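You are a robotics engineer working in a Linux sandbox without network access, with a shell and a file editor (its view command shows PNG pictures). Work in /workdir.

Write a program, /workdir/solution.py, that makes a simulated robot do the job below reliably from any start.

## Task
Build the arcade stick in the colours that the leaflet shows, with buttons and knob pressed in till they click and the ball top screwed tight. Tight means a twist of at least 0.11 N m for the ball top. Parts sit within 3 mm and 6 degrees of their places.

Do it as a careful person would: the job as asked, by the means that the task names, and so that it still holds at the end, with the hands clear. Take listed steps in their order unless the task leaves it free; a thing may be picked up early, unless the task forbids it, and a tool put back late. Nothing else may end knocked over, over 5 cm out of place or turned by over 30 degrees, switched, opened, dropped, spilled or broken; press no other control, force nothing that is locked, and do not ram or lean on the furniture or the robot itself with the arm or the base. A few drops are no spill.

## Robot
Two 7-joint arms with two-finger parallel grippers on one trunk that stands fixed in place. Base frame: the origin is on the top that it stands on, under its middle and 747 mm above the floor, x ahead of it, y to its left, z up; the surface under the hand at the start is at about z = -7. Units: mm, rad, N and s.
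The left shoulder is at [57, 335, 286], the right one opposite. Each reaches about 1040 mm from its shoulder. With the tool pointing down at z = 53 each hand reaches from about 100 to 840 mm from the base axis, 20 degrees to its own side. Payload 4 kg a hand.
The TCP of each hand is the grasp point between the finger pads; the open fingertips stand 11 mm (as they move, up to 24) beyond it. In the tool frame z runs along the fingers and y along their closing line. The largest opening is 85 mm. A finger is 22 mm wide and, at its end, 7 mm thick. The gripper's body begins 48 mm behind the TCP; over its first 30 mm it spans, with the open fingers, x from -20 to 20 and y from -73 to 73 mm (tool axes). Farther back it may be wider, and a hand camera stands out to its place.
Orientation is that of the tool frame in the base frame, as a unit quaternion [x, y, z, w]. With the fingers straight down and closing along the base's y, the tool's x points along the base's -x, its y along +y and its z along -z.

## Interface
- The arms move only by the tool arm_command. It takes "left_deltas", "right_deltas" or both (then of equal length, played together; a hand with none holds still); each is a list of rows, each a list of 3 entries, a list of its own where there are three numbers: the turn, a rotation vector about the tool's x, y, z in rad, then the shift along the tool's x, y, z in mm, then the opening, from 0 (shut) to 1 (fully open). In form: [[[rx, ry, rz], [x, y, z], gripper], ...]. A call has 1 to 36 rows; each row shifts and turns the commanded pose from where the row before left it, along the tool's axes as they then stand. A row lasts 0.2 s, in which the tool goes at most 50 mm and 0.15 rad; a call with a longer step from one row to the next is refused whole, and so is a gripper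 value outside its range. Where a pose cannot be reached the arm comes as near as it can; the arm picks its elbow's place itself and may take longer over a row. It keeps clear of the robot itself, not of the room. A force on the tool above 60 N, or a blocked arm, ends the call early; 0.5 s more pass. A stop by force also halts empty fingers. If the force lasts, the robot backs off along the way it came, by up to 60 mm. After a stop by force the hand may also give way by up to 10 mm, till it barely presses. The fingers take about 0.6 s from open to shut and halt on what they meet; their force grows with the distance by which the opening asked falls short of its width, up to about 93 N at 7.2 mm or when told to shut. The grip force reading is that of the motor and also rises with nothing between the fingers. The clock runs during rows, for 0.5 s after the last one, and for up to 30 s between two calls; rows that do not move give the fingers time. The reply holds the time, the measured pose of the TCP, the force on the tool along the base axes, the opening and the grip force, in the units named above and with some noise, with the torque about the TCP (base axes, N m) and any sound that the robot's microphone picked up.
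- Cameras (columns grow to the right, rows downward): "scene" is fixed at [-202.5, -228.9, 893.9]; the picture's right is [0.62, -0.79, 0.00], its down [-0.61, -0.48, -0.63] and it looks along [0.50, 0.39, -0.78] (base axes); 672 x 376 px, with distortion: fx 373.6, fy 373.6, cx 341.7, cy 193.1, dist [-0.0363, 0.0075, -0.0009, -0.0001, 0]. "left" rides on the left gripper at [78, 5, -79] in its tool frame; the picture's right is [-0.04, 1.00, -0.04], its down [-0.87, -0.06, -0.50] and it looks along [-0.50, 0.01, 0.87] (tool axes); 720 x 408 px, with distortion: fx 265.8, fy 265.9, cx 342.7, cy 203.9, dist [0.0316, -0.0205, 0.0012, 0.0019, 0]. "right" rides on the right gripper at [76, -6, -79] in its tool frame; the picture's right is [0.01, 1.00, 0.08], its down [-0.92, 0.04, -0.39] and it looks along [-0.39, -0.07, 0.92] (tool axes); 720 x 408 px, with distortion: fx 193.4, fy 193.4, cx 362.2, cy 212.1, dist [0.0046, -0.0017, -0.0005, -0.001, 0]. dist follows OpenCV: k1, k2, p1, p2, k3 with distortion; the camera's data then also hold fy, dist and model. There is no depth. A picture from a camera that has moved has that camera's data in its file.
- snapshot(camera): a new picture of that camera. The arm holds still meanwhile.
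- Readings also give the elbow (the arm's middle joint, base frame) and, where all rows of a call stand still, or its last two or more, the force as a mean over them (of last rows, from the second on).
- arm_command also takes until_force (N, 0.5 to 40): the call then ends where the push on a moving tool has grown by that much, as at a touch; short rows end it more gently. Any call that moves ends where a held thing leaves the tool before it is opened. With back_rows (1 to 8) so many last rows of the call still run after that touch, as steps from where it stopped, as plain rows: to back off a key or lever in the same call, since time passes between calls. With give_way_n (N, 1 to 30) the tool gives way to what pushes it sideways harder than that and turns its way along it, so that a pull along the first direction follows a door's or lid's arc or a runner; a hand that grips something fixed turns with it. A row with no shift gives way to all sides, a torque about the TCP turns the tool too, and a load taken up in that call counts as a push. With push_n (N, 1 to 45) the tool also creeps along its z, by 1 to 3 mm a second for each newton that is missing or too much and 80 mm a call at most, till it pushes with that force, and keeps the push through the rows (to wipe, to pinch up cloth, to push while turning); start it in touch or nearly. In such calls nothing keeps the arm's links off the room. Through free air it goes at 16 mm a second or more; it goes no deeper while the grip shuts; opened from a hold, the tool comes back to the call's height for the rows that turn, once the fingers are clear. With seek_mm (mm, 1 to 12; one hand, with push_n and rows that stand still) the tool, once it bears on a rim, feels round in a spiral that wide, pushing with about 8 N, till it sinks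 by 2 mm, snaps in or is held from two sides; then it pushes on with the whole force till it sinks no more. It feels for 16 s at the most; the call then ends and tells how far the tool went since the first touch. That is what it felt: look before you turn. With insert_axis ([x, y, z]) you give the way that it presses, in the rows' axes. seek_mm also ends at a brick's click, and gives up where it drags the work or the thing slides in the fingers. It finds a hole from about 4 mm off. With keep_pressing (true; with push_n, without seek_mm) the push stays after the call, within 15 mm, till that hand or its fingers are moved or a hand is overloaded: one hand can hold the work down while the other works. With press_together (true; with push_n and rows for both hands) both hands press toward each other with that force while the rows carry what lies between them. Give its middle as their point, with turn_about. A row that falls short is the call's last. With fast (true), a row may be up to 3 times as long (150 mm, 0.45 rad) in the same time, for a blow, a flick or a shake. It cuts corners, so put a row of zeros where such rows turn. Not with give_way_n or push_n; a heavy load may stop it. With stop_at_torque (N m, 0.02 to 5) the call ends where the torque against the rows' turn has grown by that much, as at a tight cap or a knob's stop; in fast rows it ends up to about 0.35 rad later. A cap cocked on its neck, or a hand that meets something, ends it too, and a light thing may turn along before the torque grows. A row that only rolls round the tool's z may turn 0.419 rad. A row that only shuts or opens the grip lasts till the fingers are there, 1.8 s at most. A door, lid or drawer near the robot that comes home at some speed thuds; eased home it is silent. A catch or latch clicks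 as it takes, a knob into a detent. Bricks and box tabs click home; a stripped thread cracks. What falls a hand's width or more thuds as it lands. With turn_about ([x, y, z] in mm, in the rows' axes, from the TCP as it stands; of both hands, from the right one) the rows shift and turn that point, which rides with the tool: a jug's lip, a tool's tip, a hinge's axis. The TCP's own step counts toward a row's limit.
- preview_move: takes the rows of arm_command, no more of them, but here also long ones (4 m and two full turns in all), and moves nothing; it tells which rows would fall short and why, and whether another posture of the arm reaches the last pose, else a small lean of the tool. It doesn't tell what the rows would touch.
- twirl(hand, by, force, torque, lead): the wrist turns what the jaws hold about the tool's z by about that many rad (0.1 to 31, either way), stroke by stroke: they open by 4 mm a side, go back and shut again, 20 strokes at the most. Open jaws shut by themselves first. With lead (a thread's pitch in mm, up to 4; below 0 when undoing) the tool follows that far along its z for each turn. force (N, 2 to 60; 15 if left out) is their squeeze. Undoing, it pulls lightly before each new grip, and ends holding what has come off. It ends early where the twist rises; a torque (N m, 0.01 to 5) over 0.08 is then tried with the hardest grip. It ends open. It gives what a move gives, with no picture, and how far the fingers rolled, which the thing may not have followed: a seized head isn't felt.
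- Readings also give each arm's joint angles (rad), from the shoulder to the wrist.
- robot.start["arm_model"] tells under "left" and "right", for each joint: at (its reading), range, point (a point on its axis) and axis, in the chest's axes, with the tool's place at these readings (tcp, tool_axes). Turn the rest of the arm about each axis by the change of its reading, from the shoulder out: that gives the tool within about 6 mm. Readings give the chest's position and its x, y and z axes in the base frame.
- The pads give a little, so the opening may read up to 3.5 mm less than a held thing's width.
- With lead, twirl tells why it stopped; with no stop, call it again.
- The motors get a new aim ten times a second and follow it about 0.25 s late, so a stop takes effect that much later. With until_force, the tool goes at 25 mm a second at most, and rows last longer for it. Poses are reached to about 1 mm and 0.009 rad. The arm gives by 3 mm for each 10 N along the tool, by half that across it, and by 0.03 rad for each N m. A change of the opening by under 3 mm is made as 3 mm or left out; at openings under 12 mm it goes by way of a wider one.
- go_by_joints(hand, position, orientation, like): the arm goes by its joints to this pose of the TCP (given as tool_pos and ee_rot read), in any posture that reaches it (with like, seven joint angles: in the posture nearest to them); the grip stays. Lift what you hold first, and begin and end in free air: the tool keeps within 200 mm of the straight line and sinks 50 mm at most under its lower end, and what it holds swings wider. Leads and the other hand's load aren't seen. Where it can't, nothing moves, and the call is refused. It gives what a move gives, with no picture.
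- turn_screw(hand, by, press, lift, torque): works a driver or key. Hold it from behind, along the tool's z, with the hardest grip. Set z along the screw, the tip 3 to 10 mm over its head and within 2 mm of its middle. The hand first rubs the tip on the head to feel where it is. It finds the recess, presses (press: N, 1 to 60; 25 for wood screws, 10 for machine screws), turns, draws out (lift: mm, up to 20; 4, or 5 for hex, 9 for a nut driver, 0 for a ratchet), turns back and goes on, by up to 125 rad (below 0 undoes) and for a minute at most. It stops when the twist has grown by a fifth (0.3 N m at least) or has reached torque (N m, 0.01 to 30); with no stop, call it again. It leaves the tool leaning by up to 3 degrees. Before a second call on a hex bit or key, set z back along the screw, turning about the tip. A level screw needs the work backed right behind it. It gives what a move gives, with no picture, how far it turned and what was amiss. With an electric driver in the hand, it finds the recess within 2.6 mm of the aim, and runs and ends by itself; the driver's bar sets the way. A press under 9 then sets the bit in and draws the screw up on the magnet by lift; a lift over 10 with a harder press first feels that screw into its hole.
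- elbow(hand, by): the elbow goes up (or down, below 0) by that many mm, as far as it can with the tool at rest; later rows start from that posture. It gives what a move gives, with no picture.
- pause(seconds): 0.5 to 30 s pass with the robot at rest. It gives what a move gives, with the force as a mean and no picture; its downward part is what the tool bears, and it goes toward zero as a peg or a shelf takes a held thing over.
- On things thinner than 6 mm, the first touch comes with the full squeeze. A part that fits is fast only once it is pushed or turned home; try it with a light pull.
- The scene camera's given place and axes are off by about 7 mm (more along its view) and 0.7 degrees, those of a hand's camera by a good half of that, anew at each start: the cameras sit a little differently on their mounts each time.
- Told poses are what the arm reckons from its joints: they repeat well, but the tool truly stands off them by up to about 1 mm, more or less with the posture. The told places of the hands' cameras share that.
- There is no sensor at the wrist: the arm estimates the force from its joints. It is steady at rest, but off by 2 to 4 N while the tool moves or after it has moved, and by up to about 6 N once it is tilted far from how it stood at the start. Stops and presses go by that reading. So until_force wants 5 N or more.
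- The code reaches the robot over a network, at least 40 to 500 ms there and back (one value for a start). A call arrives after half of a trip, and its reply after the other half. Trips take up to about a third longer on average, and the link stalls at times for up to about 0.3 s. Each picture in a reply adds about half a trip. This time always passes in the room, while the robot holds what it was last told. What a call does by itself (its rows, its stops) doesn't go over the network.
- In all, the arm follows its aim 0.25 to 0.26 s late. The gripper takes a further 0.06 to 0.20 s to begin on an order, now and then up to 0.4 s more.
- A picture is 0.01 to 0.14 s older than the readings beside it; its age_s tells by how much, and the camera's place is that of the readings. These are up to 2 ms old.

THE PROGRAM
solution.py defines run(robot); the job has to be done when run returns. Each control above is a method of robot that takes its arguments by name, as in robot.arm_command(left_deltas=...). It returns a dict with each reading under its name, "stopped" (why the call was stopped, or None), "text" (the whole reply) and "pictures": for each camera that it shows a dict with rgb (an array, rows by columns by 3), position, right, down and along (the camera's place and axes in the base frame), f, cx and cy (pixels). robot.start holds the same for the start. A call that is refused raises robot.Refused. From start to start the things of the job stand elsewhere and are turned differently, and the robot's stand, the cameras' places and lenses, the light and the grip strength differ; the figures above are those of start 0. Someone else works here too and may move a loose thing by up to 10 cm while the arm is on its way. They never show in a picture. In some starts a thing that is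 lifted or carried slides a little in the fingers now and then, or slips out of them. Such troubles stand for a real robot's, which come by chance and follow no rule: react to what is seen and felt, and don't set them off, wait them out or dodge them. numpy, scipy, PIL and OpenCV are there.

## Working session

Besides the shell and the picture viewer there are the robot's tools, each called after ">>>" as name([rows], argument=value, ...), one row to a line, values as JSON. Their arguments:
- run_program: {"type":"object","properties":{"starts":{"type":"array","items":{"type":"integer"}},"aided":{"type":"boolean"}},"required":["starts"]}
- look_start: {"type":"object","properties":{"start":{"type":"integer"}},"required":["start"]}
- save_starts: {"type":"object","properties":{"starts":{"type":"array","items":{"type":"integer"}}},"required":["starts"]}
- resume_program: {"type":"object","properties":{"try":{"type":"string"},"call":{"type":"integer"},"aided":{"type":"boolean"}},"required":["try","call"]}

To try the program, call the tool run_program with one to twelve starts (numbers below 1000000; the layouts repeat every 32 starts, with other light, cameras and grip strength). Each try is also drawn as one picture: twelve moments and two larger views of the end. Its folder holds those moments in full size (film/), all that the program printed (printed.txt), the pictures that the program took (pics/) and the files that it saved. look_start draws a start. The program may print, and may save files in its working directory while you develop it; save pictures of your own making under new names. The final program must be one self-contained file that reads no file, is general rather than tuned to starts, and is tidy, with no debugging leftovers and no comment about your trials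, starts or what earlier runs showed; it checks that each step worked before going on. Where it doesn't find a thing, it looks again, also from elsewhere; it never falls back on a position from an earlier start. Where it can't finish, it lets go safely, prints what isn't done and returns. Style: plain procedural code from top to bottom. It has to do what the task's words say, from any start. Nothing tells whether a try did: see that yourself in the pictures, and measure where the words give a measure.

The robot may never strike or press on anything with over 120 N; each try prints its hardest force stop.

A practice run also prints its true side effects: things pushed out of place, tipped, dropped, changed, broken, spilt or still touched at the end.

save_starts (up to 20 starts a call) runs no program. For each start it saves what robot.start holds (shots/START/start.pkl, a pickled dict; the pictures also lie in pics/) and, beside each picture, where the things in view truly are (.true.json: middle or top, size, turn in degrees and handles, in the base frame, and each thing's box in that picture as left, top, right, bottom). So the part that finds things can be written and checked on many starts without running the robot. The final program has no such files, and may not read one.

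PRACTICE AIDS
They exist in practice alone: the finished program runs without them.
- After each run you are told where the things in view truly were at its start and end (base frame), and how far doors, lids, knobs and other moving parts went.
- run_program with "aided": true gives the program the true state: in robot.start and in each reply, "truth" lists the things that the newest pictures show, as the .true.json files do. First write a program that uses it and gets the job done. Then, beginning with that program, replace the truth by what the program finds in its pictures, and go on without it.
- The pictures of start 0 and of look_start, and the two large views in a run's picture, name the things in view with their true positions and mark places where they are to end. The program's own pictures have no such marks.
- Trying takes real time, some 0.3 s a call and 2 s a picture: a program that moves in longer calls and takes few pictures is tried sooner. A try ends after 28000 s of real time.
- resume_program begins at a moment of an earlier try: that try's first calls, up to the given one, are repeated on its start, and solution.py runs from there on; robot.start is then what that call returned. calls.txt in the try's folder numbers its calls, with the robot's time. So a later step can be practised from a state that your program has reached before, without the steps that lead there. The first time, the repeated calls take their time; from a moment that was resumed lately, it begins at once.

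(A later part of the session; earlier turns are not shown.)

```bash
cd /workdir && cat src/10_kit.py src/20_geometry.py
```

```text
"""Builds the arcade stick as its leaflet shows it.

Lengths are in mm, angles in rad, and places in the base frame unless a name says otherwise.
The kit's measures are nominal: its true scale is measured on the case.
"""
import cv2
import numpy as np
from scipy.optimize import least_squares, linear_sum_assignment, minimize
from scipy.spatial.transform import Rotation

HANDS = ("left", "right")
X, Y, Z = 0, 1, 2
UP = np.array([0.0, 0.0, 1.0])

# The robot.
SHOULDERS = {"left": np.array([60, 330, 285.9]), "right": np.array([60, -330, 285.9])}
JOINT_SIGNS = {"left": np.array([-1, 1, 1, 1, 1, 1, 1]), "right": np.array([1, 1, -1, 1, -1, 1, -1])}
JOINT_LOW = np.array([-3.05, -2.19, -3.05, 0.2, -3.05, -2.04, -2.7])
JOINT_HIGH = np.array([3.05, 2.19, 3.05, 2.53, 3.05, 2.04, 2.7])
UPPER_ARM, FOREARM, WRIST_TO_TCP = 420.8, 314.4, 309.5
FULL_OPENING, FINGER_HALF_WIDTH = 85.0, 11.0
SIGHT_LINE = np.array([-0.24, 0.0, 0.97])
SWIVELS = (0.0, -0.5, 0.5, -1.0, 1.0)
PITCHES = np.radians(np.arange(-24, 57, 8))
HEADINGS = np.radians(np.arange(0, 360, 15))

# The case in its own frame: from the middle of the panel, x to the player's right, y away from the player.
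CASE_HALF = np.array([145.5, 98.0])
CASE_HEIGHT = 50.0
PANEL_THICKNESS = 2.4
HOLES = np.array([[-62.5 + 35 * i, 67] for i in range(6)]
                 + [[-4.5 + 37 * i, y - drop] for drop in (0, 39) for i, y in enumerate((1, 15, 15, 9))])
HOLE_SHAPES = ["small"] * 6 + ["large"] * 8
HOLE_RADII = np.array([12.0] * 6 + [14.9] * 8)
POST = np.array([-114.7, 67.0])
SHAFT = np.array([-92.5, -19.0])
BARE_SPOT = np.array([-45.0, -62.0])
POST_HEIGHT, SHAFT_HEIGHT, COLLAR_RADIUS = 13.0, 41.0, 11.0

# Every loose part is round. Its profile lists (radius, height) from the foot up.
PROFILES = {
    "large": [(14.3, 0), (14.5, 20), (16.5, 20), (16.5, 21.5), (15.5, 23), (12.5, 23), (12.5, 26.5), (6, 28)],
    "small": [(11.3, 0), (11.5, 18), (13.5, 18), (13.5, 19.3), (12.5, 20.5), (9.5, 20.5), (9.5, 23.5), (5, 25)],
    "knob": [(11, 0), (11, 17), (10, 18)],
    "sleeve": [(6.7, 0), (6.7, 29)],
    "washer": [(19, 0), (19, 2)],
    "ball": [(17.5 * np.sin(a), 16 - 17.5 * np.cos(a)) for a in np.linspace(0.417, 3.1, 16)],
}
LYING_TILT = {"large": 84, "small": 83, "knob": 90, "sleeve": 90, "washer": 0, "ball": 0}
HUES = {"red": 3, "orange": 24, "yellow": 49, "green": 131, "blue": 217, "pink": 335}
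COLOURS = {"large": ["red", "yellow", "green", "blue"], "small": ["orange", "black"], "knob": ["grey"],
           "sleeve": ["black"], "washer": ["black"], "ball": ["pink"]}
# Where each is gripped above its foot, and by how much less than its width the fingers are told to open.
GRIP_HEIGHT = {"large": 20.7, "small": 18.6, "knob": 11.0, "sleeve": 20.0, "washer": 1.5, "ball": 15.0}
SQUEEZE = {"large": 7.0, "small": 7.0, "knob": 5.0, "sleeve": 3.0, "washer": 2.5, "ball": 6.0}
# The height of its foot over the panel: where it meets its seat, where it is surely led, and where it is let go.
ENTRY = {"large": (0, -4, -12), "small": (0, -4, -10.5), "knob": (13, 10, 4), "sleeve": (41, 26, 2),
         "washer": (41, 24, 5), "ball": (41, 38.3, 34)}
# The height of its foot over the panel when it rests in its seat, and when it is home.
LOOSE = {"large": -19.0, "small": -17.0, "knob": 3.0, "sleeve": 0.0, "washer": 0.0, "ball": 35.5}
HOME = {"large": -20.0, "small": -18.0, "knob": 2.0, "sleeve": 0.0, "washer": 0.0, "ball": 31.0}
# Grips for tight places: how far beside the usual point of the pads, and how much nearer to their ends.
TIGHT_GRIPS = ((-7.0, 0.0), (7.0, 0.0), (0.0, 3.5))
PICK_RISE, HOVER = 100.0, 52.0
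PROOF_TWIST = 0.3
RACK_HEIGHT, WASHER_PERCH = 8.0, 20.0

# The leaflet, from its lower edge under the drawing "from above": to the reader's right and up the board.
LEAFLET_LEAN = np.radians(29.5)
LEAFLET_SPAN = (-332.0, 118.0)
DRAWING_MIDDLE = np.array([0.0, 51.5])
DRAWING_SCALE = 0.365


class Setback(Exception):
    """A step did not go as meant."""


# ---------------------------------------------------------------- geometry and pictures

def about(axis, angles):
    """Rotation matrices about a coordinate axis, for one angle or an array of them."""
    first, second = (axis + 1) % 3, (axis + 2) % 3
    matrices = np.zeros(np.shape(angles) + (3, 3))
    matrices[..., axis, axis] = 1
    matrices[..., first, first] = matrices[..., second, second] = np.cos(angles)
    matrices[..., second, first], matrices[..., first, second] = np.sin(angles), -np.sin(angles)
    return matrices


def wrap(angle):
    return (angle + np.pi) % (2 * np.pi) - np.pi


def length(vectors):
    return np.linalg.norm(vectors, axis=-1)


def unit(vectors):
    return vectors / (length(vectors)[..., None] + 1e-12)


def circle(count):
    angles = np.linspace(0, 2 * np.pi, count, endpoint=False)
    return np.c_[np.cos(angles), np.sin(angles)]


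def leaning(degrees, count):
    """Unit vectors at these angles from the vertical, in count directions each."""
    return np.array([np.r_[np.sin(tilt) * way, np.cos(tilt)] for tilt in np.radians(degrees) for way in circle(count)])


def grid(*ranges):
    """All combinations of the given coordinates; the last axis runs over the coordinates."""
    return np.stack(np.meshgrid(*ranges, indexing="ij"), axis=-1)


def tool_axes(heading, pitch=0.0):
    """The tool pointing down with its camera toward heading, the fingers then tipped that way by pitch."""
    return about(Z, heading) @ np.diag([1.0, -1.0, -1.0]) @ about(Y, pitch)


def tool_pose(readings, hand):
    return np.array(readings[hand + "_tool_pos"]), Rotation.from_quat(readings[hand + "_ee_rot"]).as_matrix()


def tip_reach(opening):
    """How far the fingertips stand beyond the TCP."""
    return min(24.0, np.sqrt(57.2 ** 2 - (opening / 2 - 4.9) ** 2) - 32)


def grip_point(pitch, aside=0.0, shallow=0.0):
    """The point between the pads that holds a part; it keeps close to their lowest corner."""
    across = np.clip(aside - 5 * np.sin(2 * pitch), -7, 7)
    return np.stack(np.broadcast_arrays(across, 0.0, tip_reach(0) - 5 + shallow), axis=-1)


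def touch_point(pitch):
    """The point of the shut fingertips that meets a level face first."""
    return np.stack(np.broadcast_arrays(-FINGER_HALF_WIDTH * np.sign(pitch), 0.0, tip_reach(0)), axis=-1)


def gripper_boxes(opening):
    """The fingers, their links and the gripper's body as (x range, y range, z range) in the tool frame."""
    half, tip = opening / 2, tip_reach(opening)
    boxes = []
    for side in (-1, 1):
        boxes += [((-11, 11), (side * half, side * (half + 7.5)), (tip - 8, tip)),
                  ((-11, 11), (side * half, side * (half + 13)), (tip - 38, tip - 8)),
                  ((-19, 19), (side * (half - 4), side * (half + 32)), (-50, tip - 38))]
    return boxes + [((-20, 20), (-73, 73), (-90, -45)), ((-38, 38), (-42, 42), (-145, -58))]


def make_view(picture, readings, hand):
    """A picture with what is needed to measure in it; hand is None for the fixed camera."""
    rgb = picture["rgb"].astype(np.float32)
    smooth = cv2.GaussianBlur(rgb, (0, 0), 0.7)
    dx, dy = (cv2.Scharr(smooth, -1, *order) / 32 for order in ((1, 0), (0, 1)))
    view = {"hand": hand, "rgb": smooth, "pale": rgb.min(axis=2),
            "slopes": np.dstack([(dx * dx).sum(2), (dx * dy).sum(2), (dy * dy).sum(2)]),
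            "focal": np.array([picture["f"], picture.get("fy", picture["f"])]),
            "middle": np.array([picture["cx"], picture["cy"]]), "dist": picture.get("dist", np.zeros(5)),
            "eye": np.array(picture["position"], float),
            "axes": np.array([picture["right"], picture["down"], picture["along"]], float),
            "clear": np.pad(np.ones((rgb.shape[0] - 4, rgb.shape[1] - 4), np.uint8), 2)}
    view["told"] = (view["eye"], view["axes"])
    if hand:
        view["tool"] = tool_pose(readings, hand)
        for box in gripper_boxes(readings[hand + "_width"]):
            points = grid(*(np.linspace(*span, 5) for span in box))
            view["clear"] = blank_out(view, view["clear"], view["tool"][0] + points @ view["tool"][1].T)
    return view


def trimmed(view, trim):
    """The view with its camera shifted (mm) and turned (mrad) on its mount, in tool axes."""
    eye, axes = view["told"]
    tool = view["tool"][1]
    turn = Rotation.from_rotvec(tool @ trim[3:] / 1000).as_matrix()
    return dict(view, eye=eye + tool @ trim[:3], axes=axes @ turn.T)


def project(view, points):
    """The pixels of points; what lies outside the field of view lands far outside the picture."""
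    local = (points - view["eye"]) @ view["axes"].T
    depth = np.maximum(local[..., 2], 1e-3)
    x, y = local[..., 0] / depth, local[..., 1] / depth
    shrink = np.minimum(1, 20 / (np.hypot(x, y) + 1e-9))
    x, y = x * shrink, y * shrink
    k1, k2, p1, p2, k3 = view["dist"]
    r2 = np.minimum(x * x + y * y, 2.6)
    bulge = 1 + r2 * (k1 + r2 * (k2 + r2 * k3))
    bent = np.stack([x * bulge + 2 * p1 * x * y + p2 * (r2 + 2 * x * x),
                     y * bulge + 2 * p2 * x * y + p1 * (r2 + 2 * y * y)], axis=-1)
    return bent * view["focal"] + view["middle"]


def sample(image, pixels):
    """The image's values at an array of pixels, zero outside it."""
    spots = pixels.reshape(-1, pixels.shape[-2], 2).astype(np.float32)
    return cv2.remap(image, spots, None, cv2.INTER_LINEAR).reshape(pixels.shape[:-1] + image.shape[2:])


def in_sight(view, pixels):
    """Which pixels are neither hidden by the hand nor in the far corners of the lens."""
    return (sample(view["clear"], pixels) > 0) & (length((pixels - view["middle"]) / view["focal"]) < 1.45)


def blank_out(view, mask, points):
    """The mask without what a convex body through these points hides."""
    points = points.reshape(-1, 3)
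    points = points[(points - view["eye"]) @ view["axes"][2] > 5]
    mask = mask.copy()
    if len(points) > 2:
        cv2.fillConvexPoly(mask, cv2.convexHull(project(view, points).round().astype(np.int32)), 0)
    return mask


def level_grid(view, height, step):
    """Points of a level plane around what the view looks at."""
    middle = view["eye"] + view["axes"][2] * 250
    offsets = np.arange(-520, 520, step)
    return grid(middle[0] + offsets, middle[1] + offsets, [height])[:, :, 0]


def peaks(response, size, floor, count):
    """The indices of the highest local maxima."""
    spots = np.argwhere((response == cv2.dilate(response, np.ones((size, size), np.uint8))) & (response > floor))
    return tuple(spots[np.argsort(-response[tuple(spots.T)])[:count]].T)


def outward_normals(pixels):
    """The normals of closed outlines, whose points run along the last axis but one."""
    along = np.roll(pixels, 1, axis=-2) - np.roll(pixels, -1, axis=-2)
    normals = unit(along[..., ::-1] * [1, -1])
    away = pixels - pixels.mean(axis=-2, keepdims=True)
    return normals * np.sign((normals * away).sum(axis=(-1, -2), keepdims=True))


def nearest_edges(image, pixels, normals, reach):
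    """The offset and strength of the best edge along each normal; in a grey image it has to brighten outward."""
    steps = np.arange(-reach - 1.5, reach + 1.51, 0.25)
    values = sample(image, pixels[:, None] + steps[:, None] * normals[:, None])
    rise = values[:, 4:] - values[:, :-4]
    rise = length(rise) if rise.ndim == 3 else rise
    steps = steps[2:-2]
    best = (rise * np.exp(-0.5 * (steps / (reach + 1)) ** 2)).argmax(axis=1)
    strength = rise[np.arange(len(best)), best]
    weight = np.maximum(rise - 0.7 * strength[:, None], 1e-9) * (abs(steps - steps[best, None]) < 1.3)
    return (weight * steps).sum(axis=1) / weight.sum(axis=1), strength
```

```bash
cd /workdir && cat src/30_case.py src/40_leaflet.py src/50_parts.py
```

```text
# ---------------------------------------------------------------- seeing the case

def on_case(case, spots, heights=0.0):
    """Nominal places on the case in the base frame; case is (x, y, z of the panel, yaw, scale)."""
    spots = np.asarray(spots, float)
    local = np.concatenate([spots, np.broadcast_to(heights, spots.shape[:-1])[..., None]], axis=-1)
    return case[:3] + case[4] * local @ about(Z, case[3]).T


def spot_case(view, height):
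    """A rough pose of the case from the pattern of its holes or buttons, or None."""
    plane = level_grid(view, height, 2.0)
    pixels = project(view, plane)
    pale = np.log(sample(view["pale"], pixels) + 15)
    around = cv2.morphologyEx(pale, cv2.MORPH_CLOSE, cv2.getStructuringElement(cv2.MORPH_ELLIPSE, (23, 23)))
    dark = np.clip(around - pale, 0, 0.6) * in_sight(view, pixels)
    blobs = cv2.GaussianBlur(dark, (0, 0), 3.5) - cv2.GaussianBlur(dark, (0, 0), 6)
    found = plane[peaks(blobs, 11, 0.06, 70)] @ [1, 1j, 0]
    model = np.vstack([HOLES, SHAFT]) @ [1, 1j]
    best_score, best = 7.5, None
    for a, b in ((0, 3), (2, 5), (6, 9), (10, 13), (1, 10), (4, 13)):
        factors = (found[None] - found[:, None]) / (model[b] - model[a])
        for i, j in np.argwhere((abs(factors) > 0.85) & (abs(factors) < 1.15)):
            origin = found[i] - factors[i, j] * model[a]
            misses = abs((origin + factors[i, j] * model)[:, None] - found).min(axis=1)
            score = np.exp(-(misses / 5) ** 2).sum()
            if score > best_score:
                best_score = score
                best = np.array([origin.real, origin.imag, height, np.angle(factors[i, j]), abs(factors[i, j])])
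    return best


def panel_rings(case, eye, built):
    """The round outlines on the panel as seen from eye, in the case's frame: spots and heights by ring and point."""
    eye, outward = (eye - case[:3]) @ about(Z, case[3]) / case[4], circle(24)
    spots, heights = [], []
    for place, shape, spot, radius in zip([*range(len(HOLES)), "washer"], HOLE_SHAPES + ["washer"],
                                          [*HOLES, SHAFT], [*HOLE_RADII, COLLAR_RADIUS]):
        lean = ((spot + radius * outward - eye[:2]) * outward).sum(axis=1) / eye[Z]
        if place in built:
            edges = np.array([(r, h + HOME[shape]) for r, h in PROFILES[shape] if h + HOME[shape] >= 0])
            radii, levels = edges[(edges[:, :1] + edges[:, 1:] * lean).argmax(axis=0)].T
        else:
            radii, levels = np.full(len(lean), radius), -PANEL_THICKNESS * (lean > 0) * (shape != "washer")
        spots.append(spot + radii[:, None] * outward)
        heights.append(levels)
    return np.array(spots), np.array(heights)


def panel_edges(view, case, built, reach):
    """Matches between the panel's round edges and the picture: spots, heights, pixels and normals."""
    spots, heights = panel_rings(case, view["eye"], built)
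    pixels = project(view, on_case(case, spots, heights))
    normals = outward_normals(pixels).reshape(-1, 2)
    pixels = pixels.reshape(-1, 2)
    pixels_per_mm = view["focal"][0] / length(case[:3] - view["eye"])
    offsets, strength = nearest_edges(view["pale"], pixels, normals, max(1.5, reach * pixels_per_mm))
    pixels = pixels + offsets[:, None] * normals
    good = (strength > 8) & in_sight(view, pixels + 3 * normals) & in_sight(view, pixels - 3 * normals)
    return spots.reshape(-1, 2)[good], heights.ravel()[good], pixels[good], normals[good]


def panel_misfit(view, case, edges):
    spots, heights, pixels, normals = edges
    return ((project(view, on_case(case, spots, heights)) - pixels) * normals).sum(axis=1)


def track_case(view, case, built, free=(0, 1, 3)):
    """The case's pose refined in one view, or None if the picture does not bear it out."""
    change = np.eye(5)[list(free)] * [1, 1, 1, 0.01, 0.01]
    for reach in (6, 3, 1.5):
        edges = panel_edges(view, case, built, reach)
        if len(edges[0]) < 30:
            return None
        fit = least_squares(lambda x: np.r_[panel_misfit(view, case + x @ change, edges), 0.05 * x],
                            np.zeros(len(free)), loss="cauchy", f_scale=0.3 * reach)
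        case = case + fit.x @ change
    expected = in_sight(view, project(view, on_case(case, *panel_rings(case, view["eye"], built)))).sum()
    return case if (abs(fit.fun) < 1.2).sum() > 0.5 * expected else None


def sight_case(view, height, built):
    """The pose and scale of the case, wherever the view shows it, or None."""
    rough = spot_case(view, height)
    return None if rough is None else track_case(view, rough, built, free=(0, 1, 3, 4))


def calibrate(sightings, panel_height=None):
    """Fits the empty case's pose and scale and one camera's trim to views, each with the pose that it shows.

    Also returns by how many pixels the worst view is still off.
    """
    edges = [(view, panel_edges(view, seen, (), 1.5)) for view, seen in sightings]

    def errors(x):
        case, trim, swell = x[:5], x[5:11], x[11]
        return [panel_misfit(trimmed(view, trim), case, matches) + swell for view, matches in edges]

    def misfit(x, tolerance):
        off = np.concatenate(errors(x))
        felt = 0.0 if panel_height is None else 30 * (x[Z] - panel_height)
        return np.r_[off / (1 + (off / tolerance) ** 2) ** 0.4, 0.5 * x[5:8], 0.25 * x[8:11], felt]

    x = np.r_[sightings[-1][1], np.zeros(7)]
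    for tolerance in (20, 0.5):
        x = least_squares(misfit, x, x_scale="jac", args=(tolerance,)).x
    return x[:5], x[5:11], max(np.median(abs(off)) for off in errors(x))


# ---------------------------------------------------------------- seeing the leaflet

def on_leaflet(leaflet, spots):
    """Nominal places on the leaflet in the base frame; leaflet is (x, y, z of the table, reader's heading, scale)."""
    leaflet = np.asarray(leaflet)[..., None, :]
    c, s = np.cos(leaflet[..., 3]), np.sin(leaflet[..., 3])
    right, back, up = spots[:, 0], spots[:, 1] * np.sin(LEAFLET_LEAN), spots[:, 1] * np.cos(LEAFLET_LEAN)
    return leaflet[..., :3] + leaflet[..., 4:] * np.stack([c * back + s * right, s * back - c * right, up + 0 * c], -1)


def drawing_pattern(step, blur):
    """Spots in and around the drawing "from above", and how pale and how colourful each is whatever the hues."""
    spots = grid(np.arange(-102, 102.1, step), np.arange(-42, 42.1, step)).reshape(-1, 2)
    discs = np.vstack([HOLES, SHAFT]) * DRAWING_SCALE
    off_discs = length(spots[:, None] - discs) - (np.r_[HOLE_RADII, 16] + 1.5) * DRAWING_SCALE
    off_panel = (abs(spots) - CASE_HALF * DRAWING_SCALE).max(axis=1)
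    pale = np.tanh(off_panel / blur) + 0.6 * np.tanh(off_discs.min(axis=1) / blur)
    return spots + DRAWING_MIDDLE, pale, -np.tanh(off_discs[:, 6:].min(axis=1) / blur)


def correlation(first, second, seen):
    """The correlation along the last axis over what is seen, marked down where much is hidden."""
    share = seen.mean(axis=-1, keepdims=True) + 1e-9
    a, b = ((values - (values * seen).mean(axis=-1, keepdims=True) / share) * seen for values in (first, second))
    spread = np.sqrt(((a * a).mean(axis=-1) + 1e-4) * ((b * b).mean(axis=-1) + 1e-4))
    return (a * b).mean(axis=-1) / spread * np.minimum(1, share[..., 0] / 0.8)


def drawing_match(view, leaflet, pattern):
    """How well the picture shows the drawing, for one pose of the leaflet or an array of poses."""
    spots, pale, colourful = pattern
    pixels = project(view, on_leaflet(leaflet, spots))
    seen = in_sight(view, pixels)
    rgb = np.log(sample(view["rgb"], pixels) + 30)
    tint = rgb - rgb.mean(axis=-1, keepdims=True)
    tint = length(tint - np.median(tint, axis=-2, keepdims=True))
    return (correlation(rgb.min(axis=-1), pale, seen) + correlation(tint, colourful, seen)) / 2


def refine_leaflet(views, leaflet, blur):
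    """The pose near the given one that matches all the views best, and its match."""
    pattern = drawing_pattern(blur + 1, blur)
    steps = np.eye(5)[[0, 1, 3, 4]] * [5, 5, 0, 0.1, 0.05]

    def cost(x):
        pose = leaflet + x @ steps
        return (pose[4] - 1) ** 2 - np.mean([drawing_match(view, pose, pattern) for view in views])

    fit = minimize(cost, np.zeros(4), method="Nelder-Mead",
                   options={"initial_simplex": np.vstack([np.zeros(4), np.eye(4)]), "xatol": 0.1, "fatol": 1e-3})
    return leaflet + fit.x @ steps, -fit.fun


def spot_leaflet(view, table):
    """The likeliest pose of the leaflet in one view, and its match."""
    poses = grid(np.arange(250, 850, 12), np.arange(-650, 650, 16), [table], np.radians(np.arange(-60, 61, 20)), [1])
    poses = poses[:, :, 0, :, 0]
    toward = poses[..., :2] - view["eye"][:2]
    facing = toward[..., 0] * np.cos(poses[..., 3]) + toward[..., 1] * np.sin(poses[..., 3]) > 0
    usable = facing & in_sight(view, project(view, on_leaflet(poses, DRAWING_MIDDLE[None])[..., 0, :]))
    matches = np.zeros(usable.shape, np.float32)
    if usable.any():
        matches[usable] = drawing_match(view, poses[usable], drawing_pattern(14, 8))
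    fits = [refine_leaflet([view], poses[i, j, matches[i, j].argmax()], 4)
            for i, j in zip(*peaks(matches.max(axis=2), 5, 0.3, 12))]
    fits = [refine_leaflet([view], pose, 2) for pose, _ in sorted(fits, key=lambda fit: -fit[1])[:3]]
    return max(fits, key=lambda fit: fit[1], default=(None, 0.0))


def read_colours(view, leaflet):
    """The colour that the drawing gives each hole, and how clear the least clear of them is."""
    def inks(spot, radius):
        spots = DRAWING_MIDDLE + DRAWING_SCALE * (spot + radius * circle(12))
        return sample(view["rgb"], project(view, on_leaflet(leaflet, spots)))

    balance = 110 / (np.median(inks(BARE_SPOT, 15), axis=0) + 1)
    colours, clarity = [], 1.0
    for hole, radius, shape in zip(HOLES, HOLE_RADII, HOLE_SHAPES):
        ranking = sorted((likeness(colour, balance * inks(hole, 0.45 * radius)).mean(), colour) for colour in COLOURS[shape])
        colours.append(ranking[-1][1])
        clarity = min(clarity, ranking[-1][0] - ranking[-2][0])
    return colours, clarity


# ---------------------------------------------------------------- seeing the loose parts

def new_part(colour, shape, scale, foot, floor=-np.inf):
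    """An upright part, of which nothing shows below floor."""
    profile = np.array(PROFILES[shape]) * scale
    radius, height = profile.max(axis=0)
    return {"colour": colour, "shape": shape, "profile": profile, "radius": radius, "height": height,
            "scale": scale, "foot": foot, "axis": UP, "floor": floor}


def middle_of(part):
    return part["foot"] + part["axis"] * part["height"] / 2


def moved(part, by):
    return dict(part, foot=part["foot"] + by)


def turned(part, axis):
    return dict(part, foot=middle_of(part) - axis * part["height"] / 2, axis=axis)


def upright(part):
    return part["axis"][Z] > 0.97


def square_to(direction):
    """Two unit vectors at right angles to the direction and to each other."""
    first = unit(np.cross(direction, np.eye(3)[abs(direction).argmin()]))
    return np.array([first, np.cross(direction, first)])


def part_rings(part, count):
    """Points on the part's surface, by ring of its profile."""
    radii, heights = part["profile"].T[..., None, None]
    return part["foot"] + heights * part["axis"] + radii * (circle(count) @ square_to(part["axis"]))


def lowest(part):
    return part_rings(part, 32)[..., Z].min()


def silhouette(part, eye):
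    """The part's outline as seen from eye, as points on the plane through its middle that faces the eye."""
    rays = np.maximum(part_rings(part, 32), [-np.inf, -np.inf, part["floor"]]) - eye
    toward = middle_of(part) - eye
    across = square_to(unit(toward))
    flat = rays @ across.T * (toward @ toward / (rays @ toward))[..., None]
    mask = np.zeros((320, 320), np.uint8)
    for pair in zip(flat, flat[1:]):
        cv2.fillConvexPoly(mask, cv2.convexHull((np.vstack(pair) * 6 + 160).round().astype(np.int32)), 1)
    contour = cv2.findContours(mask, cv2.RETR_EXTERNAL, cv2.CHAIN_APPROX_NONE)[0][0][:, 0]
    return middle_of(part) + (contour[np.arange(48) * len(contour) // 48] - 160) / 6 @ across


def edge_support(view, pixels):
    """For outlines in a picture: how well the edges under them run along them (-1 to 1), and how strong they are."""
    x, y = np.moveaxis(outward_normals(pixels), -1, 0)
    xx, xy, yy = np.moveaxis(sample(view["slopes"], pixels), -1, 0)
    seen = in_sight(view, pixels)
    agreement = seen * ((xx - yy) * (x * x - y * y) + 4 * xy * x * y) / (xx + yy + 25)
    counted = np.maximum(seen.sum(axis=-1), 0.6 * seen.shape[-1])
    return agreement.sum(axis=-1) / counted, (np.maximum(agreement, 0) * (xx + yy) ** 0.25).sum(axis=-1) / counted


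def fit_part(view, part, reach, directions=np.eye(3)[:2]):
    """The part shifted along two directions, by up to reach, to where the picture shows it best, with its match."""
    for span in (reach, reach / 5):
        shifts = grid(*[np.linspace(-span, span, 15)] * 2).reshape(-1, 2) @ directions
        match, strength = edge_support(view, project(view, silhouette(part, view["eye"]) + shifts[:, None]))
        part = moved(part, shifts[strength.argmax()])
    colours = {colour: colour_match(view, part, colour) for colour in COLOURS[part["shape"]]}
    colour = part["colour"] or max(colours, key=colours.get)
    return dict(part, colour=colour, match=match[strength.argmax()] * colours[colour])


def likeness(colour, rgb):
    """How much each of an array of RGB values looks like the named colour, from 0 to 1."""
    hue, saturation, value = cv2.cvtColor(np.float32(rgb).reshape(1, -1, 3), cv2.COLOR_RGB2HSV)[0].T
    if colour == "black":
        return np.interp(value, (100, 170), (1, 0)) * np.interp(saturation * value, (35, 75), (1, 0))
    if colour == "grey":
        return np.interp(value, (60, 110), (0, 1)) * np.interp(saturation, (0.2, 0.4), (1, 0))
    off_hue = abs((hue - HUES[colour] + 180) % 360 - 180)
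    return np.interp(off_hue, (5, 15, 32), (1, 0.85, 0)) * np.interp(saturation, (0.2, 0.4), (0, 1))


def colour_match(view, part, colour):
    """How well what lies inside the part's outline bears out the colour; glossy sides may mirror other colours."""
    outline = silhouette(part, view["eye"])
    middle = outline.mean(axis=0)
    points = middle + (outline - middle) * np.array([0.3, 0.55, 0.7, 0.8])[:, None, None]
    return np.sort(likeness(colour, sample(view["rgb"], project(view, points))))[-80:].mean()


def blobs(view, height, colour=None):
    """Places on a level plane where something small stands out from all around it, in any way or by one colour."""
    plane = level_grid(view, height, 2.5)
    pixels = project(view, plane)
    rgb = sample(view["rgb"], pixels)
    tones = np.log(rgb + 25) if colour is None else likeness(colour, rgb).reshape(rgb.shape[:2] + (1,)) * np.ones(3)
    tones = cv2.GaussianBlur(tones - 0.6 * tones.mean(axis=-1, keepdims=True), (0, 0), 2.2)
    contrasts = [length(tones - np.roll(tones, step, axis=(0, 1))) for step in (circle(12) * 11).round().astype(int)]
    response = cv2.GaussianBlur(np.sort(contrasts, axis=0)[:4].mean(axis=0), (0, 0), 2.5)
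    response *= in_sight(view, pixels) & (unit(view["eye"] - plane)[..., Z] > 0.6)
    return plane[peaks(response, 11, 0.035, 120)]


def overlap(first, second):
    return length((middle_of(first) - middle_of(second))[:2]) < first["radius"] + second["radius"]


def match_of(part):
    return part["match"]


def distinct(parts):
    """Of parts that overlap, only the one that matches best."""
    kept = []
    for part in sorted(parts, key=match_of, reverse=True):
        if not any(overlap(part, better) for better in kept):
            kept.append(part)
    return kept
```

```bash
cd /workdir && cat src/60_arms.py src/70_moves.py src/80_survey.py
```

```text
# ---------------------------------------------------------------- where the arms can go

def arm_frames(hand, joints):
    """The elbow, the wrist, the TCP and the tool's axes for an array of joint angles."""
    q = np.moveaxis(joints * JOINT_SIGNS[hand], -1, 0)
    upper = about(Z, q[0]) @ about(Y, q[1])
    fore = upper @ about(Z, q[2]) @ about(Y, q[3])
    axes = fore @ about(Z, q[4]) @ about(Y, q[5]) @ about(Z, q[6] + np.pi)
    elbow = SHOULDERS[hand] + UPPER_ARM * upper[..., Z]
    wrist = elbow + FOREARM * fore[..., Z]
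    return elbow, wrist, wrist + WRIST_TO_TCP * axes[..., Z], axes


def solve_joints(hand, tcp, axes, swivel):
    """Joint angles for an array of tool poses, with the third joint at swivel; out of range where out of reach."""
    x, y, z = np.moveaxis(tcp - WRIST_TO_TCP * axes[..., Z] - SHOULDERS[hand], -1, 0)
    bend = np.arccos(np.clip((x * x + y * y + z * z - UPPER_ARM ** 2 - FOREARM ** 2) / (2 * UPPER_ARM * FOREARM), -1, 1))
    out, aside = FOREARM * np.sin(bend) * np.cos(swivel), FOREARM * np.sin(bend) * np.sin(swivel)
    spare = np.sqrt(np.maximum(x * x + y * y - aside ** 2, 0))
    swing = wrap(np.arctan2(y, x) - np.arctan2(aside, spare))
    lean = np.arctan2(spare, z) - np.arctan2(out, UPPER_ARM + FOREARM * np.cos(bend))
    rest = (about(Z, swing) @ about(Y, lean) @ about(Z, swivel) @ about(Y, bend)).swapaxes(-1, -2) @ axes
    twist, nod = np.arctan2(rest[..., Y, Z], rest[..., X, Z]), np.arccos(np.clip(rest[..., Z, Z], -1, 1))
    flipped = abs(twist) > 2
    twist, nod = np.where(flipped, wrap(twist + np.pi), twist), np.where(flipped, -nod, nod)
    rest = (about(Z, twist) @ about(Y, nod)).swapaxes(-1, -2) @ rest
    roll = np.arctan2(-rest[..., Y, X], -rest[..., X, X])
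    return np.stack([swing, lean, swivel + 0 * x, bend * (spare > 0), twist, nod, roll], axis=-1) * JOINT_SIGNS[hand]


def strain(joints):
    """A cost that grows as joints near their ends, and is infinite at them."""
    room = np.minimum(joints - JOINT_LOW, JOINT_HIGH - joints)
    return np.where(room.min(axis=-1) > 0.06, 8 * (np.maximum(0.4 - room, 0) ** 2).sum(axis=-1), np.inf)


def arm_points(hand, joints, opening, held=None):
    """Points along the arm and all over the hand and the part it holds, and how thick the robot is around each."""
    elbow, wrist, tcp, axes = arm_frames(hand, joints)
    limbs = np.concatenate([np.linspace((SHOULDERS[hand] + elbow) / 2, elbow, 3, endpoint=False, axis=-2),
                            np.linspace(elbow, wrist, 5, endpoint=False, axis=-2),
                            np.linspace(wrist, tcp - 150 * axes[..., Z], 4, axis=-2)], axis=-2)
    cameras = [((62, 105), (-22, 22), (-110, -68)), ((45, 75), (-45, 45), (-185, -142))]
    local = [grid(*(np.linspace(*span, int(np.ptp(span) / 30) + 2) for span in box)).reshape(-1, 3)
             for box in gripper_boxes(opening) + cameras]
    local = np.vstack(local + ([] if held is None else list(part_rings(held, 6))))
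    points = np.concatenate([limbs, tcp[..., None, :] + local @ axes.swapaxes(-1, -2)], axis=-2)
    return points, np.r_[np.full(limbs.shape[-2], 48.0), np.zeros(len(local))]


def block(middle, half, radius=0.0, axes=np.eye(3), berth=12.0):
    """An obstacle: a box grown sideways by radius, from which the robot would rather stay berth away."""
    return {"middle": np.array(middle, float), "half": np.array(half, float), "radius": radius, "axes": axes,
            "berth": berth}


def column(foot, radius, height, berth=12.0):
    return block(foot + UP * height / 2, UP * height / 2, radius, berth=berth)


def leeway(points, thickness, obstacles):
    """How much of each obstacle's berth a set of points leaves: 1 if all of it, below 0 if they touch."""
    shares = []
    for obstacle in obstacles:
        x, y, z = np.moveaxis(abs((points - obstacle["middle"]) @ obstacle["axes"]) - obstacle["half"], -1, 0)
        aside = np.where((x > 0) & (y > 0), np.hypot(x, y), np.maximum(x, y)) - obstacle["radius"]
        shares.append((np.maximum(aside, z) - thickness).min(axis=-1) / obstacle["berth"])
    return np.minimum(np.stack(shares, axis=-1), 1)


def trunk_blocks():
    """The arms' pedestals and the fixed camera's mast."""
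    blocks = [column(np.zeros(3), 48, 80, 20), block([-18, 0, 98], [92, 25, 18], berth=20),
              block([-100, 0, 500], [0, 0, 420], 18, about(Y, -0.245), 40)]
    for shoulder in SHOULDERS.values():
        blocks += [column(shoulder * [1, 1, 0], 47, 330, 25), block(shoulder * [1, 1, 0], [55, 55, 6])]
    return blocks


def room_blocks(job, spot=np.zeros(3)):
    """The table, the leaflet, and all that may stand in line with the leaflet or behind it, but not at spot."""
    leaflet, table = job["leaflet"], block(UP * (job["table"] - 500), [3000, 3000, 500], berth=4)
    if leaflet is None:
        return [table]
    level = about(Z, leaflet[3])
    board = level @ about(Y, LEAFLET_LEAN)
    middle = on_leaflet(leaflet, np.array([[np.mean(LEAFLET_SPAN), 165]]))[0]
    behind = max(120, (spot - middle) @ board[:, X] + 60)
    return [table,
            block(middle + board[:, X] * 60, [60, np.ptp(LEAFLET_SPAN) / 2 + 20, 190], axes=board, berth=30),
            block(middle + board[:, X] * (500 + behind), [500, 3000, 500], axes=board, berth=160),
            block(leaflet[:3] + level[:, X] * 700, [500, 3000, 3000], axes=level, berth=90)]


def case_blocks(case, built):
    """The case and all that stands on its panel."""
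    scale = case[4]
    standing = [(HOLES[place], HOLE_RADII[place] + 1.5, 8) for place in range(len(HOLES)) if place in built]
    standing += [(POST, 11, 20) if "knob" in built else (POST, 6, POST_HEIGHT),
                 (SHAFT, 18, 70) if "ball" in built else (SHAFT, 9, SHAFT_HEIGHT)]
    body = block(on_case(case, [0, 0], -25), (np.r_[CASE_HALF + 3, 25]) * scale, axes=about(Z, case[3]), berth=6)
    return [body] + [column(on_case(case, spot), radius * scale, height * scale) for spot, radius, height in standing]


def fixed_blocks(job, but=None):
    """All that stands still, but for one loose part."""
    blocks = trunk_blocks() + (room_blocks(job) if but is None else room_blocks(job, but["foot"]))
    if job["case"] is not None:
        blocks += case_blocks(job["case"], job["built"])
    things = distinct(job["parts"]) + ([job["last seen"]] if job["last seen"] else [])
    things = [part for part in things if but is None or not overlap(part, but)]
    return blocks + [block(middle_of(part), UP * part["height"] / 2, part["radius"]) for part in things]


def arm_blocks(hand, joints):
    """An arm as obstacles; the last is its hand."""
    points, thickness = arm_points(hand, joints, 0)
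    tcp, axes = arm_frames(hand, joints)[2:]
    return ([block(point, UP * 60, 70, berth=50) for point in points[thickness > 0]]
            + [block(tcp + axes @ [30, 0, -80], [75, 75, 105], axes=axes, berth=50)])


def other(hand):
    return HANDS[hand == "left"]


def nearer_hand(spot):
    return HANDS[int(spot[Y] < 0)]


def bearing(hand, spot):
    """The heading in which a spot lies from the arm's shoulder."""
    return np.arctan2(spot[Y] - SHOULDERS[hand][Y], spot[X] - SHOULDERS[hand][X])


def joints_of(job, hand):
    return np.array(job["readings"][hand + "_joint angles"])


def ways_to(job, hand, spot, tool_point, opening, obstacles, rise=0.0, pitches=PITCHES, headings=HEADINGS):
    """The ways of bringing a point of the tool to spot, straight down from rise above it.

    tool_point gives that point for a pitch. Each way has a cost, the joint angles at its top, and the
    offset of the TCP from the spot.
    """
    pitch, heading = grid(pitches, headings).reshape(-1, 2).T
    axes = tool_axes(heading, pitch)
    tcp = spot - (axes @ tool_point(pitch)[..., None])[..., 0]
    low, top = (np.array([solve_joints(hand, tcp + UP * lift, axes, swivel) for swivel in SWIVELS]) for lift in (0, rise))
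    costs = strain(low) + strain(top) + 20 * (np.maximum(abs(top - low) - 0.4, 0) ** 2).sum(axis=-1)
    costs += low ** 2 @ [0, 0, 0.4, 0, 0.1, 0, 0.02] + 0.05 * abs(top - joints_of(job, hand)).max(axis=-1)
    usable = np.flatnonzero(np.isfinite(costs.min(axis=0)))
    costs, low, top = (values[costs.argmin(axis=0)[usable], usable] for values in (costs, low, top))
    idle_arm = column(SHOULDERS[other(hand)] - UP * 60, 80, 500, 25)
    room = np.minimum(*(leeway(*arm_points(hand, joints, opening), obstacles + [idle_arm]) for joints in (low, top)))
    costs += 2 * ((1 - room) ** 2).sum(axis=-1) + 0.5 * (hand != job["working"])
    return [{"hand": hand, "cost": costs[i], "joints": top[i], "pitch": pitch[way], "heading": heading[way],
             "axes": axes[way], "offset": tcp[way] - spot} for i, way in enumerate(usable) if room[i].min() > 0]


def slant(way):
    """The cost of not coming straight down; it is higher with the camera underneath."""
    return max(3 * way["pitch"], -7 * way["pitch"])


def route(job, hand, goal):
    """Postures through which the arm gets to the goal's joint angles as clear of everything as it can, if any."""
    start = joints_of(job, hand)
    obstacles = fixed_blocks(job) + arm_blocks(other(hand), joints_of(job, other(hand)))

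    def room(joints):
        return leeway(*arm_points(hand, joints, job["opening"][hand], job["held"][hand]), obstacles)

    def raised(joints, lift):
        tcp, axes = arm_frames(hand, joints)[2:]
        return solve_joints(hand, tcp + UP * lift, axes, (joints * JOINT_SIGNS[hand])[2])

    def drawn_in(joints, lean, bend):
        return np.r_[joints[0], np.array([lean, 0, bend, 0, min(np.pi - lean - bend, 1.9)]) * JOINT_SIGNS[hand][1:6], 0]

    middle = (start + goal) / 2
    detours = [[]] + [[raised(middle, lift)] for lift in (50, 120)]
    detours += [[raised(start, lift), raised(goal, lift)] for lift in (60, 150)]
    for lean, bend in ((0.35, 1.5), (0.1, 1.7), (0.5, 0.9), (-0.45, 1.9)):
        detours += [[drawn_in(joints, lean, bend) for joints in stops] for stops in ([middle], [start], [goal], [start, goal])]
    wanted = 0.8 * room(np.array([start, goal])).min(axis=0)
    best_lack, best = np.inf, []
    for detour in detours:
        stops = [start] + detour + [goal]
        if all(np.isfinite(strain(joints)) for joints in detour):
            path = np.vstack([np.linspace(a, b, int(abs(b - a).max() / 0.05) + 2) for a, b in zip(stops, stops[1:])])
            left = room(path).min(axis=0)
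            lack = (wanted - left).max() if (left > 2 * np.minimum(wanted, 0)).all() else np.inf
            if lack < best_lack:
                best_lack, best = lack, stops
            if lack <= 0:
                break
    return [joints for a, b in zip(best, best[1:]) for joints in np.linspace(a, b, int(abs(b - a)[0] / 1.3) + 2)[1:]]


# ---------------------------------------------------------------- moving and looking

def take_reply(job, hand, reply):
    """Notes the readings; after a stop, later rows start from where the tool got."""
    job["readings"] = reply
    job["heard"] += str(reply.get("heard") or "")
    if reply["stopped"]:
        job["aim"][hand] = tool_pose(reply, hand)
    return reply["stopped"]


def move(job, hand, target, opening=None, step=40.0, **options):
    """Moves the TCP straight to target. Returns why the arm stopped early, or None."""
    position, axes = job["aim"][hand]
    job["aim"][hand] = (target, axes)
    if opening is not None:
        job["opening"][hand] = opening
    count = min(int(length(target - position) / step) + 1, 36)
    row = [[0, 0, 0], ((target - position) @ axes / count).tolist(), job["opening"][hand] / FULL_OPENING]
    return take_reply(job, hand, job["robot"].arm_command(**{hand + "_deltas": [row] * count}, **options))


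def shift(job, hand, by, **options):
    return move(job, hand, job["aim"][hand][0] + by, **options)


def set_fingers(job, hand, opening):
    shift(job, hand, np.zeros(3), opening=opening)


def roll(job, hand, angle):
    """Turns the tool about its own z."""
    position, axes = job["aim"][hand]
    job["aim"][hand] = (position, axes @ about(Z, angle))
    count = int(abs(angle) / 0.25) + 1
    row = [[0, 0, float(angle) / count], [0, 0, 0], job["opening"][hand] / FULL_OPENING]
    take_reply(job, hand, job["robot"].arm_command(**{hand + "_deltas": [row] * count}))


def travel(job, hand, goal):
    """Takes the arm through free air to the goal's joint angles. Returns whether there was a way."""
    stops = route(job, hand, goal)
    for joints in stops:
        tcp, axes = arm_frames(hand, joints)[2:]
        try:
            reply = job["robot"].go_by_joints(hand=hand, position=tcp.tolist(), like=joints.tolist(),
                                              orientation=Rotation.from_matrix(axes).as_quat().tolist())
        except job["robot"].Refused:
            return False
        job["aim"][hand] = (tcp, axes)
        if take_reply(job, hand, reply):
            raise Setback(f"the {hand} arm stopped on its way: {reply['stopped']}")
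    return len(stops) > 0


def park(job, hand):
    """Draws the arm in and up, turned away from the work."""
    outward = np.sign(SHOULDERS[hand][Y])
    swings = outward * np.radians([90, 110, 70, 130, 150, 50, 165])
    joints = np.array([[swing, 0.05, 0, 1.65, 0, np.pi - 1.7, 0] for swing in swings]) * JOINT_SIGNS[hand]
    room = leeway(*arm_points(hand, joints, FULL_OPENING), room_blocks(job)).min(axis=-1)
    if not any(travel(job, hand, goal) for goal in joints[np.argsort(-room, kind="stable")]):
        raise Setback(f"the {hand} arm cannot get out of the way")


def try_ways(job, ways, surcharge=slant):
    """Takes an arm to the top of the cheapest way that it can get to, the other one parked. Returns it, or None."""
    ways = sorted(ways, key=lambda way: way["cost"] + surcharge(way))
    while ways:
        hand, goal = ways[0]["hand"], ways[0]["joints"]
        if job["working"] != hand:
            park(job, other(hand))
            job["working"] = hand
        if travel(job, hand, goal):
            return ways[0]
        ways = [way for way in ways if way["hand"] != hand or abs(way["joints"] - goal)[:4].max() > 0.2]
    return None


def go(job, ways, surcharge=slant):
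    way = try_ways(job, ways, surcharge)
    if way is None:
        raise Setback("no arm can get there")
    return way


def look(job, hand):
    """A new view from the hand's camera."""
    picture = job["robot"].snapshot(camera=hand)["pictures"][hand]
    return trimmed(make_view(picture, job["readings"], hand), job["trims"][hand])


def look_at(job, hand, target, distance, heading, pitch=0.15):
    """A view of the target from about this distance and side, in a list that is empty if the arm cannot get there."""
    focus = job["eyes"][hand] + distance * SIGHT_LINE
    ways = ways_to(job, hand, target, lambda _: focus, FULL_OPENING, fixed_blocks(job))
    way = try_ways(job, ways, lambda way: 3 * (way["pitch"] - pitch) ** 2 + 0.3 * wrap(way["heading"] - heading) ** 2)
    return [look(job, hand)] if way else []


def look_near(job, target, distance, turn, pitch):
    """Like look_at, with the working arm if it can; turn counts from where the target lies for the arm."""
    for hand in (job["working"], other(job["working"])):
        views = look_at(job, hand, target, distance, bearing(hand, target) + turn, pitch)
        if views:
            return views
    return []


# ---------------------------------------------------------------- taking stock

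def glance(job, hand, nod):
    """A view outward with the arm drawn in, which is safe before anything of the room is known."""
    travel(job, hand, np.array([bearing(hand, job["aim"][hand][0]), -0.3, 0, 1.95, 0, nod, 0]) * JOINT_SIGNS[hand])
    return look(job, hand)


def find_leaflet(job):
    fits = [spot_leaflet(view, job["table"]) for view in job["views"]]
    for hand, nod in [(hand, nod) for nod in (1.0, 0.75) for hand in HANDS]:
        if max(match for _, match in fits) > 0.82:
            break
        job["views"].append(glance(job, hand, nod))
        fits.append(spot_leaflet(job["views"][-1], job["table"]))
    leaflet, match = max(fits, key=lambda fit: fit[1])
    if match < 0.65:
        raise Setback("the leaflet was not found")
    job["leaflet"] = leaflet


def survey(job, distance=380.0, turn=0.0):
    """Views of the whole table in front of the leaflet, each taken by the nearer arm."""
    leaflet, targets, views = job["leaflet"], [], []
    for spot in grid([-90, -340], [560, 300, 40, -220, -440], [0]).reshape(-1, 3):
        target = np.maximum(leaflet[:3] + about(Z, leaflet[3]) @ spot, [130, -np.inf, -np.inf])
        if all(length(target - earlier) > 150 for earlier in targets):
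            targets.append(target)
    for hand in sorted(HANDS, key=lambda hand: hand != job["working"]):
        own = [target for target in targets if nearer_hand(target) == hand]
        for target in sorted(own, key=lambda target: bearing(hand, target), reverse=(hand == "left") == bool(views)):
            views += look_at(job, hand, target, distance, leaflet[3] + turn)
    return views


def find_case(job, views):
    """The pose of the case on which most of the views agree."""
    poses = [sight_case(view, job["table"] + CASE_HEIGHT, job["built"]) for view in views]
    poses = np.array([pose for pose in poses if pose is not None])
    if not len(poses):
        raise Setback("the case was not found")
    apart = length(poses[:, None, :2] - poses[:, :2]) + 100 * abs(wrap(poses[:, None, 3] - poses[:, 3]))
    return poses[np.minimum(apart, 30).sum(axis=1).argmin()]


def feel_panel(job, hand):
    """The panel's height by a light touch on a bare spot, or None."""
    for _ in range(3):
        spot = on_case(job["case"], BARE_SPOT)
        way = try_ways(job, ways_to(job, hand, spot + UP * 6, touch_point, 0, fixed_blocks(job), rise=60))
        if way is None:
            break
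        if follow_case(job, look(job, hand)) and length(on_case(job["case"], BARE_SPOT) - spot) < 8:
            shift(job, hand, -UP * 54, opening=0, until_force=8)
            touched = shift(job, hand, -UP * 24, step=1.2, until_force=6)
            above = (tool_pose(job["readings"], hand)[0] - way["offset"] - spot)[Z]
            shift(job, hand, UP * 70)
            set_fingers(job, hand, FULL_OPENING)
            if touched and abs(above) < 12:
                return spot[Z] + above
        check_case(job, hand)
    return None


def sightings_of_case(job, hand):
    """Views of the empty case from near and far and from all sides, each with the pose that it shows."""
    sightings = []
    for aside, turn, distance, pitch in ((0, -2.0, 200, 0.0), (0, -0.7, 270, 0.5), (-190, 0, 310, 0.2),
                                         (190, 0, 310, 0.2), (0, 0.7, 190, 0.3), (0, 2.0, 230, 0.0)):
        target = job["case"][:3] + about(Z, job["leaflet"][3])[:, Y] * aside
        for view in look_at(job, hand, target, distance, bearing(hand, job["case"]) + turn, pitch):
            seen = sight_case(view, job["case"][Z], ())
            if seen is not None:
                sightings.append((view, seen))
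                job["case"] = seen
    return sightings


def calibrate_camera(job, hand):
    """Measures the case, and on it how the hand's camera truly sits; again if the case was moved meanwhile."""
    for _ in range(4):
        sightings = sightings_of_case(job, hand)
        case, trim, worst = calibrate(sightings) if len(sightings) > 2 else (None, None, np.inf)
        if worst < 0.8:
            job["case"], job["trims"][hand] = case, trim
            case, job["trims"][hand], _ = calibrate(sightings, feel_panel(job, hand))
            job["case"] = np.r_[job["case"][:2], case[Z], job["case"][3], case[4]]
            job["table"] = case[Z] - CASE_HEIGHT * case[4]
            return
    raise Setback("the case could not be measured")


def read_steps(job):
    """The leaflet's steps, with the colours of its drawing."""
    drawing = on_leaflet(job["leaflet"], DRAWING_MIDDLE[None])[0]
    readings = []
    for hand, turn in [(hand, turn) for turn in (0, 0.5) for hand in (job["working"], other(job["working"]))]:
        for view in look_at(job, hand, drawing + UP * 25, 240, job["leaflet"][3] + turn, 0.8):
            leaflet, match = refine_leaflet([view], refine_leaflet([view], job["leaflet"], 4)[0], 2)
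            if match > 0.7:
                readings.append(read_colours(view, leaflet))
        if readings and readings[-1][1] > 0.4:
            break
    if not readings:
        raise Setback("the leaflet could not be read")
    colours = max(readings, key=lambda reading: reading[1])[0]
    buttons = list(zip(range(len(HOLES)), colours, HOLE_SHAPES, HOLES))
    knob, *stick = [(shape, COLOURS[shape][0], shape, POST if shape == "knob" else SHAFT)
                    for shape in ("knob", "sleeve", "washer", "ball")]
    return [dict(zip(("place", "colour", "shape", "spot"), step)) for step in buttons[:6] + [knob] + buttons[6:] + stick]


def follow_case(job, view):
    """Updates the pose of the case, which may have been moved, from one view. Returns whether the view shows it."""
    case = track_case(view, job["case"], job["built"])
    if case is None:
        rough = spot_case(view, job["case"][Z])
        if rough is not None:
            case = track_case(view, np.r_[rough[:4], job["case"][4]], job["built"])
    if case is not None:
        job["case"] = case
    return case is not None


def check_case(job, hand):
    """A view of the whole case, wherever it now stands."""
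    for distance, turn in ((280, 0), (330, 1), (400, -1)):
        for view in look_at(job, hand, job["case"][:3], distance, bearing(hand, job["case"]) + turn):
            if follow_case(job, view):
                return view
    raise Setback("the case is out of sight")
```

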